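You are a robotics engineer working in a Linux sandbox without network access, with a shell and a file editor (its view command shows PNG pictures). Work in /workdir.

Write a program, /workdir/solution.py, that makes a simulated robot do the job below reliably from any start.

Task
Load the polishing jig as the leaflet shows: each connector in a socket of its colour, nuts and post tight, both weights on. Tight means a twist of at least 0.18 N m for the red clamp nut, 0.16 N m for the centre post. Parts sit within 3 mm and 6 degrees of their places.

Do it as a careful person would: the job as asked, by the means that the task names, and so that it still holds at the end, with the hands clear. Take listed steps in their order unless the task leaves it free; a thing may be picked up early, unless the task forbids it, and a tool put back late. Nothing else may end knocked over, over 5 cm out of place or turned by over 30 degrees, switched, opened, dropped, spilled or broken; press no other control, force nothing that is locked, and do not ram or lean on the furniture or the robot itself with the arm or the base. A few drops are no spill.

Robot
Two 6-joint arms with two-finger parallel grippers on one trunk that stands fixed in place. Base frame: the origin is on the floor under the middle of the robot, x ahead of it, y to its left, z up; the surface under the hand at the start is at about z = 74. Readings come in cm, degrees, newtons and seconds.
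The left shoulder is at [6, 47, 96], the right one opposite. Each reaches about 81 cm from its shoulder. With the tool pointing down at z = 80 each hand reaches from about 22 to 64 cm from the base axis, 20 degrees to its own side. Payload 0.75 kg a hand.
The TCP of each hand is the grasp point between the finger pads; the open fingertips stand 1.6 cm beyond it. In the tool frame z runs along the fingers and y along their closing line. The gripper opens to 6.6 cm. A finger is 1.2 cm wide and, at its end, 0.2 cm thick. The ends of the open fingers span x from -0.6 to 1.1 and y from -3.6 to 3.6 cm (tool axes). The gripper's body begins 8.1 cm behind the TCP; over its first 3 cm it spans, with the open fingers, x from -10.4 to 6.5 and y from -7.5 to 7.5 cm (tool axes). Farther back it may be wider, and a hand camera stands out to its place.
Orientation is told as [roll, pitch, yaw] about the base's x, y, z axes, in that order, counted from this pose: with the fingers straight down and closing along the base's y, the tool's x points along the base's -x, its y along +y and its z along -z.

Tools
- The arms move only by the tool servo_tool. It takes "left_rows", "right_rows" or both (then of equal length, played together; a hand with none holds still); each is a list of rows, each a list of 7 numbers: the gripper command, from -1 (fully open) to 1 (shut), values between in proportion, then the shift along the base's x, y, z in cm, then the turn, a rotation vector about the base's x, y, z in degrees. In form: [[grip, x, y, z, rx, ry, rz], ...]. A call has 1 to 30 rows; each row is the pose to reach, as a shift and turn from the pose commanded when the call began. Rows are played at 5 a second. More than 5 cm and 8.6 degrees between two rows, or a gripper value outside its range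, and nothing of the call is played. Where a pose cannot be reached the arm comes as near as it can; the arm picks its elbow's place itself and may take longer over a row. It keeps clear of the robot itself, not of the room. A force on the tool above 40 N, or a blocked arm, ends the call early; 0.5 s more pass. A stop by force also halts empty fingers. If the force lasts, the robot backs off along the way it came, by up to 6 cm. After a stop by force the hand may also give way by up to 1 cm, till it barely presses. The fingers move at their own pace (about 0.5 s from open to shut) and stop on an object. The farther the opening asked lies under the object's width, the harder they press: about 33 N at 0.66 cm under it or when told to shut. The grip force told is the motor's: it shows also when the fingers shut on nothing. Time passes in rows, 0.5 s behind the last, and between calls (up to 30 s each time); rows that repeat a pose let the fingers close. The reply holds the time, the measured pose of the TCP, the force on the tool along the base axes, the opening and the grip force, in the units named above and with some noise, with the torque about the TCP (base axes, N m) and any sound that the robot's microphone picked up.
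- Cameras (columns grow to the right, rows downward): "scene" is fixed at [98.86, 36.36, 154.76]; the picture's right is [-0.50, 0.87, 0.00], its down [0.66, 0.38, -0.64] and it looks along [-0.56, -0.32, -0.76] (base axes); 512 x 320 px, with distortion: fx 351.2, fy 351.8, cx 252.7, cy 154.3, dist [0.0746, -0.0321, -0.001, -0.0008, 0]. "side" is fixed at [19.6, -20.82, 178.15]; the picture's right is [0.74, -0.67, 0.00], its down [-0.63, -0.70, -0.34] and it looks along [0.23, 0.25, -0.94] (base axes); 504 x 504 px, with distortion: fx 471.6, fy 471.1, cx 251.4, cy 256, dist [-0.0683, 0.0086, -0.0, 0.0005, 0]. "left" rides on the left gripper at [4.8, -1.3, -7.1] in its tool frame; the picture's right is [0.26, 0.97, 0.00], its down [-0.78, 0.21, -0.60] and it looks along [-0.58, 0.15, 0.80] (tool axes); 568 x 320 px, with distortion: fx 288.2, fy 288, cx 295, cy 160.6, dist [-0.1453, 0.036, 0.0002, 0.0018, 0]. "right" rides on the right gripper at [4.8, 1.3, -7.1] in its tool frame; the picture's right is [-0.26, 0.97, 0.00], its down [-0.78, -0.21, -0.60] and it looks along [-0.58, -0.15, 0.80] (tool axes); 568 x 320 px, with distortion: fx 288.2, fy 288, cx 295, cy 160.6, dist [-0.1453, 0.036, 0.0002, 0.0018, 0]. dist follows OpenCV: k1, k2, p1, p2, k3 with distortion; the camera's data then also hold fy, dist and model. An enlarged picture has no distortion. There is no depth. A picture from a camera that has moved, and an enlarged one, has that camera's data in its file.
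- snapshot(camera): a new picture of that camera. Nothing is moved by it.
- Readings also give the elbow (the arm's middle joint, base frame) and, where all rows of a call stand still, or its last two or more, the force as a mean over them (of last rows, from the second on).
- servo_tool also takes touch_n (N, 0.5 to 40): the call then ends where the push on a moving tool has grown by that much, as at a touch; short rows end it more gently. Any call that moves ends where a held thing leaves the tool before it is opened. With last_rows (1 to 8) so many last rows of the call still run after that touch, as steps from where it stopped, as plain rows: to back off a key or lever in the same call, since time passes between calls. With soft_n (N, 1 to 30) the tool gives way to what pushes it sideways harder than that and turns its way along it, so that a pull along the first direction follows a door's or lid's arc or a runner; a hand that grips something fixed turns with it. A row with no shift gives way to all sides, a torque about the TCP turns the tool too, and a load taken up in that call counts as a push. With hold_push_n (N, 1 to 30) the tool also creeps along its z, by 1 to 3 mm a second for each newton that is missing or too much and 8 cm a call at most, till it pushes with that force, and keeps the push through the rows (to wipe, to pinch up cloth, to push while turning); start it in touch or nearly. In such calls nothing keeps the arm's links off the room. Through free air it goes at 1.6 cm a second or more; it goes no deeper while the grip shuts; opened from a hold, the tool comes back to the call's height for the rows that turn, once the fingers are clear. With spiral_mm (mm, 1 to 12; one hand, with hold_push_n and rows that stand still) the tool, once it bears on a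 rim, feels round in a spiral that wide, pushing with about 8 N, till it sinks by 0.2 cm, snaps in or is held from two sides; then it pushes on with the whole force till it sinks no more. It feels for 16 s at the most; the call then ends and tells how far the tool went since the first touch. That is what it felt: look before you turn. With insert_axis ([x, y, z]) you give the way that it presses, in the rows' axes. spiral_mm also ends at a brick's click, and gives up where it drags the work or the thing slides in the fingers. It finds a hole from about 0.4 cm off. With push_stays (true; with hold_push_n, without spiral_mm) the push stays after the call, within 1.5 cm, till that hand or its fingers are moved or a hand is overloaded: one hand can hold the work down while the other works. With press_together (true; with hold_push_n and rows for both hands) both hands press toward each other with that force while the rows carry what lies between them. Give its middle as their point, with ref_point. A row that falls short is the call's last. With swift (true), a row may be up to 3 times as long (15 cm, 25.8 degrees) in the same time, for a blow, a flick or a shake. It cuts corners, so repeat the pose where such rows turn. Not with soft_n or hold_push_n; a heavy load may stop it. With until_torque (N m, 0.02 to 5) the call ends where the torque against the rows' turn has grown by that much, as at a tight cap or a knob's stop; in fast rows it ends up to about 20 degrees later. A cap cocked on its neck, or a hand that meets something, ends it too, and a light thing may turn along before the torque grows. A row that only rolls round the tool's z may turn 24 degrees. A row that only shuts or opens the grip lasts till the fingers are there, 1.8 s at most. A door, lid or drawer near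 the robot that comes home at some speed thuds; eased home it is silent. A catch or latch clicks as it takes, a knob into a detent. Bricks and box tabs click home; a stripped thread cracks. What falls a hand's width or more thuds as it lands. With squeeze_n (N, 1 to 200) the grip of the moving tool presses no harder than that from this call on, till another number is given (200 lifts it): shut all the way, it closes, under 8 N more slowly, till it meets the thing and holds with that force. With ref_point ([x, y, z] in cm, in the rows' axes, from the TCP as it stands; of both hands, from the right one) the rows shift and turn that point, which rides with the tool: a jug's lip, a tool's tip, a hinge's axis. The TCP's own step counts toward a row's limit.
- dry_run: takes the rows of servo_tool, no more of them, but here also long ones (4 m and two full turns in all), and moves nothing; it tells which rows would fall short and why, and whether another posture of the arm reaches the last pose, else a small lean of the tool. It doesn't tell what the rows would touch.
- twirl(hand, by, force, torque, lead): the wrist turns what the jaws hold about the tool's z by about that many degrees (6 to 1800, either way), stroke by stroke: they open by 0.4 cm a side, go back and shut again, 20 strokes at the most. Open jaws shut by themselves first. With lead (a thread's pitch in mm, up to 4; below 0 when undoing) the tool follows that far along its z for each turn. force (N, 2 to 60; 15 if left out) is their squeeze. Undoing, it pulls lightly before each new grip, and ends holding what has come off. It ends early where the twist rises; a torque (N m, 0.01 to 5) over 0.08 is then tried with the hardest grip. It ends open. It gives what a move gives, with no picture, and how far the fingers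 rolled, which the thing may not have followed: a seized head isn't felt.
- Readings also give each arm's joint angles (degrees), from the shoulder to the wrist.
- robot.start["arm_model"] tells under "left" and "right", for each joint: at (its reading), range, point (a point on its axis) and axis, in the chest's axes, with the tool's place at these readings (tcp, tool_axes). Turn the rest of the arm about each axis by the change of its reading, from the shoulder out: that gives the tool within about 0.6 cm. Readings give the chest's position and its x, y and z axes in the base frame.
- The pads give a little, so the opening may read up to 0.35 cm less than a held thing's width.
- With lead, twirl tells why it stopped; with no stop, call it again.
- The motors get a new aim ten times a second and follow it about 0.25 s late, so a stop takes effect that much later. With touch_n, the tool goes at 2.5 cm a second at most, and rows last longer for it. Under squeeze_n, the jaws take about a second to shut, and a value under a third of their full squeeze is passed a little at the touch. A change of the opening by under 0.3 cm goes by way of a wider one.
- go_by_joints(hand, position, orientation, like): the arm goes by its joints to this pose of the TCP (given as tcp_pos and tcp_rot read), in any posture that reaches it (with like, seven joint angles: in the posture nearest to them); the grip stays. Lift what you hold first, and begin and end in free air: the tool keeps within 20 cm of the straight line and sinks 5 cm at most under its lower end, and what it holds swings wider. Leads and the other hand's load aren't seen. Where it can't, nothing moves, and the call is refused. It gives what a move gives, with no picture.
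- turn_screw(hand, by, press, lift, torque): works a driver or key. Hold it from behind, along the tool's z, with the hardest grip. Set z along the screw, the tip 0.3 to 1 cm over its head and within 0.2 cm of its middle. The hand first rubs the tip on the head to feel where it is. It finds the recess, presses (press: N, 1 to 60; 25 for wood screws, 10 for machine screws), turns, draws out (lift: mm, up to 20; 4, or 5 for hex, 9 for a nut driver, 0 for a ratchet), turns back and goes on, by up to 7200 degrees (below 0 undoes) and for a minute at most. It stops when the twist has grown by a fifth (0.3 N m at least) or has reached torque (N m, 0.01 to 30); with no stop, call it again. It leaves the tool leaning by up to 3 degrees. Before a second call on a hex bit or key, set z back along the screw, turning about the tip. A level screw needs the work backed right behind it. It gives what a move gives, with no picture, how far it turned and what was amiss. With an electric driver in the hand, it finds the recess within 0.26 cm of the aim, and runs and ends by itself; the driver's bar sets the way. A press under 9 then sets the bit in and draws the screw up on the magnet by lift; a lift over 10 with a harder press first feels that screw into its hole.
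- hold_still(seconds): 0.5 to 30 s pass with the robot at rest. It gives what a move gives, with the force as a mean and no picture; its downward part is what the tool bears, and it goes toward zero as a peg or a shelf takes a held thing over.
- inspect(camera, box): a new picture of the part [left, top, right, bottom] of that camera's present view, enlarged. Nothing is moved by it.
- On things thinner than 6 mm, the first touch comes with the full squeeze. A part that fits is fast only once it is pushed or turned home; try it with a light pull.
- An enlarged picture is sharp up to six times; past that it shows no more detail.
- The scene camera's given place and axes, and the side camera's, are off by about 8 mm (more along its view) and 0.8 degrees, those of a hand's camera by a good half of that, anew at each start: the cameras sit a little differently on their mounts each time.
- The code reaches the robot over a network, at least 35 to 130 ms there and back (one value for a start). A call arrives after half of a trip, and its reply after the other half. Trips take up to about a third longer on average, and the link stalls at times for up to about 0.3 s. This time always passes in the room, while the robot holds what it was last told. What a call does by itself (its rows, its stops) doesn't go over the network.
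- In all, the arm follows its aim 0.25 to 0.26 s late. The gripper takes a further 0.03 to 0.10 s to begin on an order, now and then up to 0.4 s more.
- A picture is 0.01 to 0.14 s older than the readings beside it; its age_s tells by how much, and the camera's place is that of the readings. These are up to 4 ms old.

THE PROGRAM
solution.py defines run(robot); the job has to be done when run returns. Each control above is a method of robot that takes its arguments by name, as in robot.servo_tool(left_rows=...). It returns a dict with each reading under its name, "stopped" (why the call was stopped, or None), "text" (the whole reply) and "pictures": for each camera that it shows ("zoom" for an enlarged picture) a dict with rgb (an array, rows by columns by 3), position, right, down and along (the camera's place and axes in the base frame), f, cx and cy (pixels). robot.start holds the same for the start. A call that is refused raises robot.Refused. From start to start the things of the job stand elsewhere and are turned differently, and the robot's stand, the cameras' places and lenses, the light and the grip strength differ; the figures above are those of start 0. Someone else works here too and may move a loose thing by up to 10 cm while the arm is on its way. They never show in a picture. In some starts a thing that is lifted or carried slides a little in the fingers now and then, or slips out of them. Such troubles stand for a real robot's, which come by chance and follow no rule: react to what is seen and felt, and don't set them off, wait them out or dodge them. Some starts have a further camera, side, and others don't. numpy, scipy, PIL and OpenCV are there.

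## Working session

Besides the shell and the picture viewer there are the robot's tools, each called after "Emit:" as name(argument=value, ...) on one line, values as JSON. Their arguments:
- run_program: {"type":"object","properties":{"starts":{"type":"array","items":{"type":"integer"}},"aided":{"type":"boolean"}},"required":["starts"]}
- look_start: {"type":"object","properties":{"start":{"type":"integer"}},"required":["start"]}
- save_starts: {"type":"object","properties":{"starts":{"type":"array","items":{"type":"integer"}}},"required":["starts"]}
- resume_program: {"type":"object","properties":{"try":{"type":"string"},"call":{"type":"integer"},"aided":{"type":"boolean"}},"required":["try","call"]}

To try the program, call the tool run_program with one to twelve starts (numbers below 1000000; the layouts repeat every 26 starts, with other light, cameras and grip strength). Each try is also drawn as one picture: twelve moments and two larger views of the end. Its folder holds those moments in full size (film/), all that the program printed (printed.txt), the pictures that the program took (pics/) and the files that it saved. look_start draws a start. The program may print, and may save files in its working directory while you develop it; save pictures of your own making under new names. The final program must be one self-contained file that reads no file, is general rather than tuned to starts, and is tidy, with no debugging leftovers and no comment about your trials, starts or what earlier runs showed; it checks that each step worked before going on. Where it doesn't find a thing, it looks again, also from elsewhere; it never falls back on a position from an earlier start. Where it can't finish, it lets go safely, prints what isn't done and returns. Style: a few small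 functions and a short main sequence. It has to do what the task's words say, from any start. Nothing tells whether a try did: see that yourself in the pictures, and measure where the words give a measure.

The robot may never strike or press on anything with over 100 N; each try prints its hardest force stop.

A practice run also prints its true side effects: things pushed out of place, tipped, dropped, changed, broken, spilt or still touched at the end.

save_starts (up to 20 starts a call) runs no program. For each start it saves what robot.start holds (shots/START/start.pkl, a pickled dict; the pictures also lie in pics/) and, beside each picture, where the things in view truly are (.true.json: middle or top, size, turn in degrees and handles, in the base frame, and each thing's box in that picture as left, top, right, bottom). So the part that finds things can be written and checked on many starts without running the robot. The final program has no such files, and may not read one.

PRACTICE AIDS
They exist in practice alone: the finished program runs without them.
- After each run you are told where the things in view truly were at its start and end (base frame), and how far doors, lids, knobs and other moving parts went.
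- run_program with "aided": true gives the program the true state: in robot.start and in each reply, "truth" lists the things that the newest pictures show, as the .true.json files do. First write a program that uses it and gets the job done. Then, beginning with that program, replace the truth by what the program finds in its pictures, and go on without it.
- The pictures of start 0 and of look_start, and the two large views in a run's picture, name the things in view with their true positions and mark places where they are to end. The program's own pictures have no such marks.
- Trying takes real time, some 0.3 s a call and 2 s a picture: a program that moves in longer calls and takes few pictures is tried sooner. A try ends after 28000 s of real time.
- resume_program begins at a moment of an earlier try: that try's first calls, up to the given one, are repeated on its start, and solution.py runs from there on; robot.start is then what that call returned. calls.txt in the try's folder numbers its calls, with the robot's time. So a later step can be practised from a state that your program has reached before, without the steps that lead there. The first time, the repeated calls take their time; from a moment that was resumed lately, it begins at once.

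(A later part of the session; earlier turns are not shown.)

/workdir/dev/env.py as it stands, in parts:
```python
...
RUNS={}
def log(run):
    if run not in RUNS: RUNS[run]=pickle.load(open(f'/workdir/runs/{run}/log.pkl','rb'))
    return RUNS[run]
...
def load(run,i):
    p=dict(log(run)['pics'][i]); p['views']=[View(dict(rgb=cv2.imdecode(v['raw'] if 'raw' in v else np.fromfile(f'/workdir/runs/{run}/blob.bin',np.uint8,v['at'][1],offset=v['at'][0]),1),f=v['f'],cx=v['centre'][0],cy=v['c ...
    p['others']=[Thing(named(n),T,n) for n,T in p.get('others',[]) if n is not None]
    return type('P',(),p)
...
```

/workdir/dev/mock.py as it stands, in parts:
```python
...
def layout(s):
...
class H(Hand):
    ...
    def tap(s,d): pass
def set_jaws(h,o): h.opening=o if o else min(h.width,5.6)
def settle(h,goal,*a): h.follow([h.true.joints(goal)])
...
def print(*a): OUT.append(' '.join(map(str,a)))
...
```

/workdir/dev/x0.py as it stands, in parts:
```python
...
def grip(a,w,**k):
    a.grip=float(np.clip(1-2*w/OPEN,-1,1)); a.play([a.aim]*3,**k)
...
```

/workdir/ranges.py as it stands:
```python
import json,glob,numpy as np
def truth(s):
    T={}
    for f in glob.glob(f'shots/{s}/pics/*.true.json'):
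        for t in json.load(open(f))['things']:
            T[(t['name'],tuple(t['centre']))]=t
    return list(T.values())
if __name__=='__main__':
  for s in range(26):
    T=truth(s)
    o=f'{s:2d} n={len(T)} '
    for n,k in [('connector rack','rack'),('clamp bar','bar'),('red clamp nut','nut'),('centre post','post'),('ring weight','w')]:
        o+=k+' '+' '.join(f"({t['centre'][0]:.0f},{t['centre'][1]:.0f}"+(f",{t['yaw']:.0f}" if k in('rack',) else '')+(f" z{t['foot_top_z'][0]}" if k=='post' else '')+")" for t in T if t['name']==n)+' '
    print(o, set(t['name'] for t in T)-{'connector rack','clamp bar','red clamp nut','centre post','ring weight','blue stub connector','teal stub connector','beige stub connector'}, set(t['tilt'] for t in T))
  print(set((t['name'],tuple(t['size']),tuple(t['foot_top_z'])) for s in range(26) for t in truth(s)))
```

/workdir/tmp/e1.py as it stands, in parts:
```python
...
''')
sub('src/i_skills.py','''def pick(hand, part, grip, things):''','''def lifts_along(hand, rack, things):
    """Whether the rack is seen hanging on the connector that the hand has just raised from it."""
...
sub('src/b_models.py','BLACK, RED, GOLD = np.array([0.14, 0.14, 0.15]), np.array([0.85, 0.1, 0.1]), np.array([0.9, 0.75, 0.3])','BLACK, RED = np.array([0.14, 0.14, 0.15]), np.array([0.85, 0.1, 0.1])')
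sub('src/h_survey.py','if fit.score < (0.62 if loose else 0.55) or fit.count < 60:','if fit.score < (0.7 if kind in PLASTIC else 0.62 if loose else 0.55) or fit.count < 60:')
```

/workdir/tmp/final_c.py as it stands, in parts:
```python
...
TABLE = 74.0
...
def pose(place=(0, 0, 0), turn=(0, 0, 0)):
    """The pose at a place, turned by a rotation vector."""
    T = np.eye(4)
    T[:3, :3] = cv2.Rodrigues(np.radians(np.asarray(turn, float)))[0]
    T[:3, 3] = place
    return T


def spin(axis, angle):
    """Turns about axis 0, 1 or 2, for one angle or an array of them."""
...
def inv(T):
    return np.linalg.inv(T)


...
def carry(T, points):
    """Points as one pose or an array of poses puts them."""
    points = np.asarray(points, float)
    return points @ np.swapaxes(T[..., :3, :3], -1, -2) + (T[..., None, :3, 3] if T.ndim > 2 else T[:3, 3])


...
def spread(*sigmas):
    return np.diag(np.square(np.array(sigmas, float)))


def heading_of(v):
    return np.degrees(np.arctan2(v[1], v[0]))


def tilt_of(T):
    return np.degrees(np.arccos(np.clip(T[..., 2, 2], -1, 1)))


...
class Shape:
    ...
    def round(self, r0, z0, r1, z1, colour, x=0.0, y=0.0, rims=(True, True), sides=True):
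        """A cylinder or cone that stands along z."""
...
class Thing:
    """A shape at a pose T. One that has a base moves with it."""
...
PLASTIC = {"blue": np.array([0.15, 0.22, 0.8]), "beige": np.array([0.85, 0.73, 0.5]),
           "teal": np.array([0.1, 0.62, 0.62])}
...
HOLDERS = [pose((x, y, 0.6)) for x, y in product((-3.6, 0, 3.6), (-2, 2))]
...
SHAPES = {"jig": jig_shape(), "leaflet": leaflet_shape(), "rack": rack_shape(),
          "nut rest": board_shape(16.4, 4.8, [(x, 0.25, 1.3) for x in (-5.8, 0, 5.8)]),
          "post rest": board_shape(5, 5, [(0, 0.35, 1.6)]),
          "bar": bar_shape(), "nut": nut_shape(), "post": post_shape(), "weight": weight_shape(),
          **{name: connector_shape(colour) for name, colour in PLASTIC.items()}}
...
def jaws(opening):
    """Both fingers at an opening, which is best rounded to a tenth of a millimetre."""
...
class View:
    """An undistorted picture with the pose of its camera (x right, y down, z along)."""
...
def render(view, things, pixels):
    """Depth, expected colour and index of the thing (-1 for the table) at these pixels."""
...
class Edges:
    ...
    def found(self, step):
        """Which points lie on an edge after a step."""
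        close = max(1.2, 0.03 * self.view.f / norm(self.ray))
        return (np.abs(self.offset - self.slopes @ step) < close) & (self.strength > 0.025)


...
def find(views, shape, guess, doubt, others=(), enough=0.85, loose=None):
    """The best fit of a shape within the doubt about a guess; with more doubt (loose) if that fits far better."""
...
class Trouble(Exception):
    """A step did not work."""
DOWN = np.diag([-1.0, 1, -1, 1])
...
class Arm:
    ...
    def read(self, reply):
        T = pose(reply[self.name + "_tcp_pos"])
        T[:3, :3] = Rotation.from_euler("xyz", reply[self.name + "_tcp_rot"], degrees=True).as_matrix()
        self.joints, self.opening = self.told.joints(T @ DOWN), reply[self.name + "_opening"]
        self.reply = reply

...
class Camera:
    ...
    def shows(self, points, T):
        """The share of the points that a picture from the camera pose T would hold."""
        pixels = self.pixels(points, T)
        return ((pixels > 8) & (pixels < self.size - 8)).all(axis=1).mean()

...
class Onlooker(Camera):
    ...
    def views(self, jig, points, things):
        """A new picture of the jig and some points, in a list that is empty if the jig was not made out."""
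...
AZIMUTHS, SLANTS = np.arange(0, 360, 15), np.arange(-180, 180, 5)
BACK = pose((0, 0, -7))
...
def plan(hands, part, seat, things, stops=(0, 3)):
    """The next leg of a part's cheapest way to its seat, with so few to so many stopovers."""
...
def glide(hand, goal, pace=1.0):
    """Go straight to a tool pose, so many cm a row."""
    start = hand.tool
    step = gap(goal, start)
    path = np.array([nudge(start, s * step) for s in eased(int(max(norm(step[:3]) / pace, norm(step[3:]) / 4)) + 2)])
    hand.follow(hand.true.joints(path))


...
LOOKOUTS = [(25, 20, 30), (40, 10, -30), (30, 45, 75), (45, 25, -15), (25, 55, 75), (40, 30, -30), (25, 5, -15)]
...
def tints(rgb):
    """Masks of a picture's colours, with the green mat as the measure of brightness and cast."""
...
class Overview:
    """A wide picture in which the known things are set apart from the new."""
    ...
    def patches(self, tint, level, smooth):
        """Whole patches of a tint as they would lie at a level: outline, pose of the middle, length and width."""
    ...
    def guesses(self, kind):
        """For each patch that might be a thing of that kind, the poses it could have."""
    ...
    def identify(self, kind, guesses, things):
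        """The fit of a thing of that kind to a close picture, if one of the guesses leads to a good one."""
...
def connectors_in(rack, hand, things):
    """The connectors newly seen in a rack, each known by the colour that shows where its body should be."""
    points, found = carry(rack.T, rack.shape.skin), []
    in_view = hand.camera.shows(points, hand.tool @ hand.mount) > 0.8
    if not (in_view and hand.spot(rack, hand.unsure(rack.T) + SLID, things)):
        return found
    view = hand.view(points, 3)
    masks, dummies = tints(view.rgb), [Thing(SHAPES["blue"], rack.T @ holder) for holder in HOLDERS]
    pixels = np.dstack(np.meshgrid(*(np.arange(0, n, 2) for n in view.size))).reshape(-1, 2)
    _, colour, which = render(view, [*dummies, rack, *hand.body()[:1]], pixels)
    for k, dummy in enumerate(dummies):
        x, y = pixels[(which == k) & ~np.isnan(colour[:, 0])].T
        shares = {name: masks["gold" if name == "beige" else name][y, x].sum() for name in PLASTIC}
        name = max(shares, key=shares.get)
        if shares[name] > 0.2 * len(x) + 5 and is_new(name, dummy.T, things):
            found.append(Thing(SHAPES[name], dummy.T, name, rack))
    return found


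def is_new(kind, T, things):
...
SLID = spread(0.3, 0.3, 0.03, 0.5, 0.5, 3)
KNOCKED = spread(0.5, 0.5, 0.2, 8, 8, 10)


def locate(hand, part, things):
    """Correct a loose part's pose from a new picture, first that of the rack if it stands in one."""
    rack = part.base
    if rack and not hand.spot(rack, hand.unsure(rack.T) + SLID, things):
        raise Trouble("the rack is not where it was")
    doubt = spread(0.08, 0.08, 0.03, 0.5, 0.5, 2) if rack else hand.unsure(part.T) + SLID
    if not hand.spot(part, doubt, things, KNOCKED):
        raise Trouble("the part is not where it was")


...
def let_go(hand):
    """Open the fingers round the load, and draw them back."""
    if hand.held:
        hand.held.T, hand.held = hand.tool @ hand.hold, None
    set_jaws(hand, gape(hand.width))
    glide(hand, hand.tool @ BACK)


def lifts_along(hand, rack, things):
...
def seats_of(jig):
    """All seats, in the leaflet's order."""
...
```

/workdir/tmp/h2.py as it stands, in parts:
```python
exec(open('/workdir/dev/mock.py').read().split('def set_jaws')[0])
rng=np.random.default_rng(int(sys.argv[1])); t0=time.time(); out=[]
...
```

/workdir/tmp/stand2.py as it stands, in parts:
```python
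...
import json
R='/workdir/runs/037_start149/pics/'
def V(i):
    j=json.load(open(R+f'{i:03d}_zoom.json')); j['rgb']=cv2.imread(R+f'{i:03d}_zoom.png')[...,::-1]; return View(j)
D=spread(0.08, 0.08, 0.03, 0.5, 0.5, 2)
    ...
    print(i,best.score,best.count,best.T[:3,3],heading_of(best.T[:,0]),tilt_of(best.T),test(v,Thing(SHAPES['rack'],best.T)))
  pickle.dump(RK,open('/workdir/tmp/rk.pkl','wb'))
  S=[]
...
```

```bash
cd /workdir; cat > tmp/stand3.py <<'EOF'
import sys; sys.argv=['x']
src=open('/workdir/dev/mock.py').read().split("def set_jaws")[0]; exec(src)
import json
R='/workdir/runs/037_start149/pics/'
def V(i):
    j=json.load(open(R+f'{i:03d}_zoom.json')); j['rgb']=cv2.imread(R+f'{i:03d}_zoom.png')[...,::-1]; return View(j)
RK=pickle.load(open('/workdir/tmp/rk.pkl','rb'))
hands=[H(-1),H(1)]
class Eye:
    def __init__(s,i,fix): s.i=i; s.fix=fix
    def view(s,points=None,margin=0):
        v=V(s.i if points is None else s.i+1); v.T=s.fix@v.T; s.T=v.T; return v
    def body(s): return [Thing(jaws(1.83),s.T@inv(hands[0].mount))]
    def unsure(s,T): return spread(.15,.15,.12,.4,.4,.4)
for i in (411,415,419,429,581):
    T=RK[i]; flat=pose((*T[:2,3],TABLE))@spin(2,heading_of(T[:,0])); rack=Thing(SHAPES['rack'],flat,'rack')
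    th,jig=layout(149%26); th=[t for t in th if t.kind not in PLASTIC and t.kind!='rack']+[rack]
    ov=Overview(Eye(i,flat@inv(T)),[rack]); things=[rack]
    print(i,[(round(l,1),round(w,1)) for *_,l,w in ov.patches('teal',1.3+TABLE,1)])
    for g in ov.guesses('teal'):
        f=ov.identify('teal',g,things); print('  ',f and (f.score,f.count,carry(f.T,(0,0,2.3)),tilt_of(f.T)))
        if f:
            p=Thing(SHAPES['teal'],f.T,'teal'); seat=seats_of(jig)[5]
            for stops in ((0,0),(0,3)):
                leg=plan(hands,p,seat,th+[p],stops); print('     plan',stops,leg.cost,leg.hand.name,AZIMUTHS[leg.grip[0]],SLANTS[leg.grip[1]],leg.end[:3,3],tilt_of(leg.end))
EOF
timeout 550 python3 tmp/stand3.py
```

```text
411 [(2.7, 0.9)]
   (np.float64(0.8509803921568627), 255, array([41.89, 25.38, 75.89]), np.float64(89.80813868037663))
     plan (0, 0) 6.457395016332639 L 0 70 [50.75 -2.24 76.2 ] 0.0
     plan (0, 3) 6.457395016332639 L 0 70 [50.75 -2.24 76.2 ] 0.0
415 [(2.7, 0.9)]
   (np.float64(0.8553719008264463), 242, array([41.86, 25.38, 75.89]), np.float64(89.81794082367658))
     plan (0, 0) 6.466547274856774 L 0 70 [50.75 -2.24 76.2 ] 0.0
     plan (0, 3) 6.466547274856774 L 0 70 [50.75 -2.24 76.2 ] 0.0
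419 [(2.6, 0.9)]
   (np.float64(0.8829787234042553), 188, array([41.57, 25.22, 75.89]), np.float64(90.02557312791426))
     plan (0, 0) 6.430622821799892 L 0 70 [50.75 -2.24 76.2 ] 0.0
     plan (0, 3) 6.430622821799892 L 0 70 [50.75 -2.24 76.2 ] 0.0
429 [(2.6, 0.9)]
   (np.float64(0.8865979381443299), 194, array([41.54, 25.2 , 75.89]), np.float64(89.96566377513561))
     plan (0, 0) 6.435384169467185 L 0 70 [50.75 -2.24 76.2 ] 0.0
     plan (0, 3) 6.435384169467185 L 0 70 [50.75 -2.24 76.2 ] 0.0
581 [(2.6, 0.9)]
   (np.float64(0.9038461538461539), 208, array([41.54, 25.18, 75.89]), np.float64(90.06351165517746))
     plan (0, 0) 6.431289581107668 L 0 70 [50.75 -2.24 76.2 ] 0.0
     plan (0, 3) 6.431289581107668 L 0 70 [50.75 -2.24 76.2 ] 0.0
```

```bash
cd /workdir; cat > tmp/stand4.py <<'EOF'
import sys; sys.argv=['x']
exec(open('/workdir/dev/mock.py').read().split("def set_jaws")[0])
hands=[H(-1),H(1)]; rng=np.random.default_rng(1)
D=spread(0.08, 0.08, 0.03, 0.5, 0.5, 2)
def shot(T,things,pts):
    loc=carry(inv(T),pts); uv=loc[:,:2]/loc[:,2:]; lo,hi=uv.min(0)-.08,uv.max(0)+.08; f=min(568/(hi-lo)[0],320/(hi-lo)[1])
    v=View(dict(rgb=np.zeros((320,568,3)),f=f,cx=284-f*(lo+hi)[0]/2,cy=160-f*(lo+hi)[1]/2),T)
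    px=np.dstack(np.meshgrid(np.arange(568),np.arange(320))).reshape(-1,2)
    c=render(v,things,px)[1]; c=np.where(np.isnan(c),.9,c).reshape(320,568,3); v.rgb=cv2.GaussianBlur(c.astype(np.float32),(0,0),1); return v
out=[]
for n in range(60):
    rack=Thing(SHAPES['rack'],pose((43.4,24.6,TABLE))@spin(2,rng.choice([86,86,0,45])),'rack')
    k=rng.integers(6); a=rng.choice([0,180,90,270]) if n>13 else 180
    T=rack.T@HOLDERS[k if n>13 else 5]@pose((0,0,1.28))@spin(2,a)@pose((rng.uniform(-.8,.8),0,0))@spin(1,90)
    c=Thing(SHAPES['teal'],T,'teal'); h=hands[0]; x,y,hd=LOOKOUTS[n%7]
    C=pose((x,-y*h.side,106))@spin(2,hd*h.side)@DOWN@h.mount; pts=carry(rack.T,rack.shape.skin)
    if h.camera.shows(pts,C)<.8: continue
    view=shot(C,[rack,c],pts)
    masks, dummies = tints(view.rgb), [Thing(SHAPES["teal"], rack.T @ holder) for holder in HOLDERS]
    pixels = np.dstack(np.meshgrid(*(np.arange(0, n, 2) for n in view.size))).reshape(-1, 2)
    _, colour, which = render(view, [*dummies, rack], pixels); r=[]
    for j,d in enumerate(dummies):
        xx, yy = pixels[(which == j) & ~np.isnan(colour[:, 0])].T; s=masks['teal'][yy,xx].mean()
        if s>.2: r.append((j,round(float(s),2),round(float(find([view],d.shape,d.T,D,[rack]).score),2)))
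    _=sys.stdout.write(f'{n} look{n%7} a{a} {r}\n')
EOF
timeout 550 python3 tmp/stand4.py
```

```text
0 look0 a180 []
1 look1 a180 []
2 look2 a180 [(5, 0.58, 0.39)]
4 look4 a180 [(5, 0.73, 0.31)]
6 look6 a180 [(5, 0.28, 0.35)]
7 look0 a180 [(5, 0.44, 0.17)]
8 look1 a180 [(5, 0.59, 0.38)]
9 look2 a180 [(5, 0.69, 0.43)]
11 look4 a180 [(3, 0.26, 0.12)]
13 look6 a180 [(5, 0.64, 0.2)]
14 look0 a180 [(0, 0.55, 0.41)]
15 look1 a0 [(1, 0.32, 0.32)]
16 look2 a180 []
18 look4 a180 [(2, 0.23, 0.11)]
20 look6 a180 [(1, 0.53, 0.42)]
21 look0 a90 []
22 look1 a90 []
23 look2 a270 [(4, 0.68, 0.41)]
25 look4 a270 []
27 look6 a0 [(5, 0.4, 0.34)]
28 look0 a180 [(4, 0.59, 0.23)]
29 look1 a0 [(2, 0.33, 0.43)]
30 look2 a270 [(4, 0.7, 0.45)]
32 look4 a90 [(2, 0.7, 0.28)]
34 look6 a180 [(4, 0.38, 0.44)]
35 look0 a0 [(1, 0.23, 0.29)]
36 look1 a270 [(1, 0.74, 0.32)]
37 look2 a270 [(4, 0.7, 0.43)]
39 look4 a0 [(4, 0.52, 0.2)]
41 look6 a0 [(3, 0.42, 0.39)]
42 look0 a0 [(2, 0.36, 0.39)]
43 look1 a180 []
44 look2 a0 [(3, 0.56, 0.12)]
46 look4 a0 [(5, 0.63, 0.31)]
48 look6 a0 [(4, 0.83, 0.66)]
49 look0 a180 [(0, 0.66, 0.42)]
50 look1 a90 [(3, 0.26, 0.11)]
51 look2 a270 [(2, 0.26, 0.16)]
53 look4 a0 [(0, 0.61, 0.19)]
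55 look6 a90 []
56 look0 a0 [(4, 0.3, 0.23)]
57 look1 a90 []
58 look2 a180 [(4, 0.76, 0.33)]
```

```bash
cd /workdir; python3 - <<'EOF'
def sub(f,a,b):
    s=open(f).read(); assert s.count(a)==1,(f,a); open(f,'w').write(s.replace(a,b))
sub('src/h_survey.py','''    """The connectors newly seen in a rack, each known by the colour that shows where its body should be."""''',
 '''    """The connectors newly seen standing in a rack, each known by the colour where its body should be."""''')
sub('src/h_survey.py','''            found.append(Thing(SHAPES[name], dummy.T, name, rack))
    return found
''','''            found.append(Thing(SHAPES[name], dummy.T, name, rack))
    others = lambda part: [thing for thing in hand.body()[:1] + things + found if thing is not part]
    return [part for part in found if find([view], part.shape, part.T, RACKED, others(part)).score > 0.5]
''')
sub('src/i_skills.py','''KNOCKED = spread(0.5, 0.5, 0.2, 8, 8, 10)
''','''RACKED = spread(0.08, 0.08, 0.03, 0.5, 0.5, 2)
KNOCKED = spread(0.5, 0.5, 0.2, 8, 8, 10)
''')
sub('src/i_skills.py','''    doubt = spread(0.08, 0.08, 0.03, 0.5, 0.5, 2) if rack else hand.unsure(part.T) + SLID
    if not hand.spot(part, doubt, things, KNOCKED):''','''    if not hand.spot(part, RACKED if rack else hand.unsure(part.T) + SLID, things, KNOCKED):''')
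sub('src/i_skills.py','''        glide(hand, hand.tool @ BACK)
        return False
    part.T, start''','''        glide(hand, hand.tool @ BACK)
        raise Trouble("the fingers missed it")
    part.T, start''')
EOF
cat src/*.py > tmp/final_d.py; diff tmp/final_c.py tmp/final_d.py; awk 'length>120' tmp/final_d.py; python3 -m pyflakes tmp/final_d.py 2>&1 | head
cat > tmp/stand5.py <<'EOF'
exec(open('/workdir/dev/env.py').read())
class Fake:
    def __init__(s,p): s.p=p; s.camera=s; s.tool=s.mount=np.eye(4)
    def shows(s,*a): return 1
    def spot(s,*a): return True
    def unsure(s,T): return SLID
    def view(s,*a): return s.p.views[0]
    def body(s): return [t for t in s.p.others if not isinstance(t.kind,str)][:1]
for f in sorted(glob.glob('/workdir/runs/03[3-6]*/log.pkl')):
    run=f.split('/')[-2]; L=log(run)
    for i in [i for i,p in enumerate(L['pics']) if p['shape']=='rack' and p['score']>.4 and p['views'][0]['T'][2,3]>104][1:3]:
        p=load(run,i); rack=Thing(SHAPES['rack'],p.fit,'rack'); t0=time.process_time()
        th=[rack]+[t for t in p.others if isinstance(t.kind,str) and t.kind not in PLASTIC and not t.kind.startswith('palm')]
        print(run,i,[c.kind for c in connectors_in(rack,Fake(p),th)],round(time.process_time()-t0,1),flush=True)
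    RUNS.clear()
EOF
timeout 500 python3 tmp/stand5.py
```

```text
1332c1332
<     """The connectors newly seen in a rack, each known by the colour that shows where its body should be."""
---
>     """The connectors newly seen standing in a rack, each known by the colour where its body should be."""
1347c1347,1348
<     return found
---
>     others = lambda part: [thing for thing in hand.body()[:1] + things + found if thing is not part]
>     return [part for part in found if find([view], part.shape, part.T, RACKED, others(part)).score > 0.5]
1456a1458
> RACKED = spread(0.08, 0.08, 0.03, 0.5, 0.5, 2)
1465,1466c1467
<     doubt = spread(0.08, 0.08, 0.03, 0.5, 0.5, 2) if rack else hand.unsure(part.T) + SLID
<     if not hand.spot(part, doubt, things, KNOCKED):
---
>     if not hand.spot(part, RACKED if rack else hand.unsure(part.T) + SLID, things, KNOCKED):
1511c1512
<         return False
---
>         raise Trouble("the fingers missed it")
python3.13: No module named pyflakes
033_start103 28 ['blue', 'beige', 'teal', 'blue', 'beige', 'teal'] 0.7
033_start103 199 [] 0.1
033_start110 25 ['blue', 'beige', 'teal', 'blue', 'beige', 'teal'] 0.4
033_start111 26 ['blue', 'beige', 'teal', 'blue', 'beige', 'teal'] 0.6
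033_start113 33 ['blue', 'beige', 'teal', 'blue', 'beige', 'teal'] 0.5
033_start114 28 ['blue', 'beige', 'teal', 'blue', 'beige', 'teal'] 0.4
033_start114 255 ['teal', 'beige', 'teal'] 0.3
033_start116 25 ['blue', 'beige', 'teal', 'blue', 'teal'] 0.3
033_start116 48 ['blue', 'beige', 'teal', 'blue', 'beige', 'teal'] 0.3
033_start117 25 ['blue', 'beige', 'teal', 'blue', 'beige', 'teal'] 0.3
033_start118 25 ['blue', 'beige', 'teal', 'blue', 'beige', 'teal'] 0.6
033_start119 25 ['blue', 'beige', 'teal', 'blue', 'beige', 'teal'] 0.3
033_start120 25 ['blue', 'beige', 'teal', 'blue', 'beige', 'teal'] 0.3
034_start103 28 ['blue', 'beige', 'teal', 'blue', 'beige', 'teal'] 0.6
034_start114 28 ['blue', 'beige', 'teal', 'blue', 'beige', 'teal'] 0.3
034_start118 25 ['blue', 'beige', 'teal', 'blue', 'beige', 'teal'] 0.5
034_start119 25 ['blue', 'beige', 'teal', 'blue', 'beige', 'teal'] 0.3
034_start120 25 ['blue', 'beige', 'teal', 'blue', 'beige', 'teal'] 0.3
034_start20 29 ['blue', 'beige', 'teal', 'blue', 'beige', 'teal'] 0.3
036_start145 25 ['blue', 'beige', 'teal', 'blue', 'beige', 'teal'] 0.4
```

```bash
cd /workdir; cp tmp/final_d.py solution.py; python3 -c "import ast;ast.parse(open('solution.py').read());import importlib.util as u;s=u.spec_from_file_location('s','solution.py');m=u.module_from_spec(s);s.loader.exec_module(m);print('ok')"
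```

```text
ok
```

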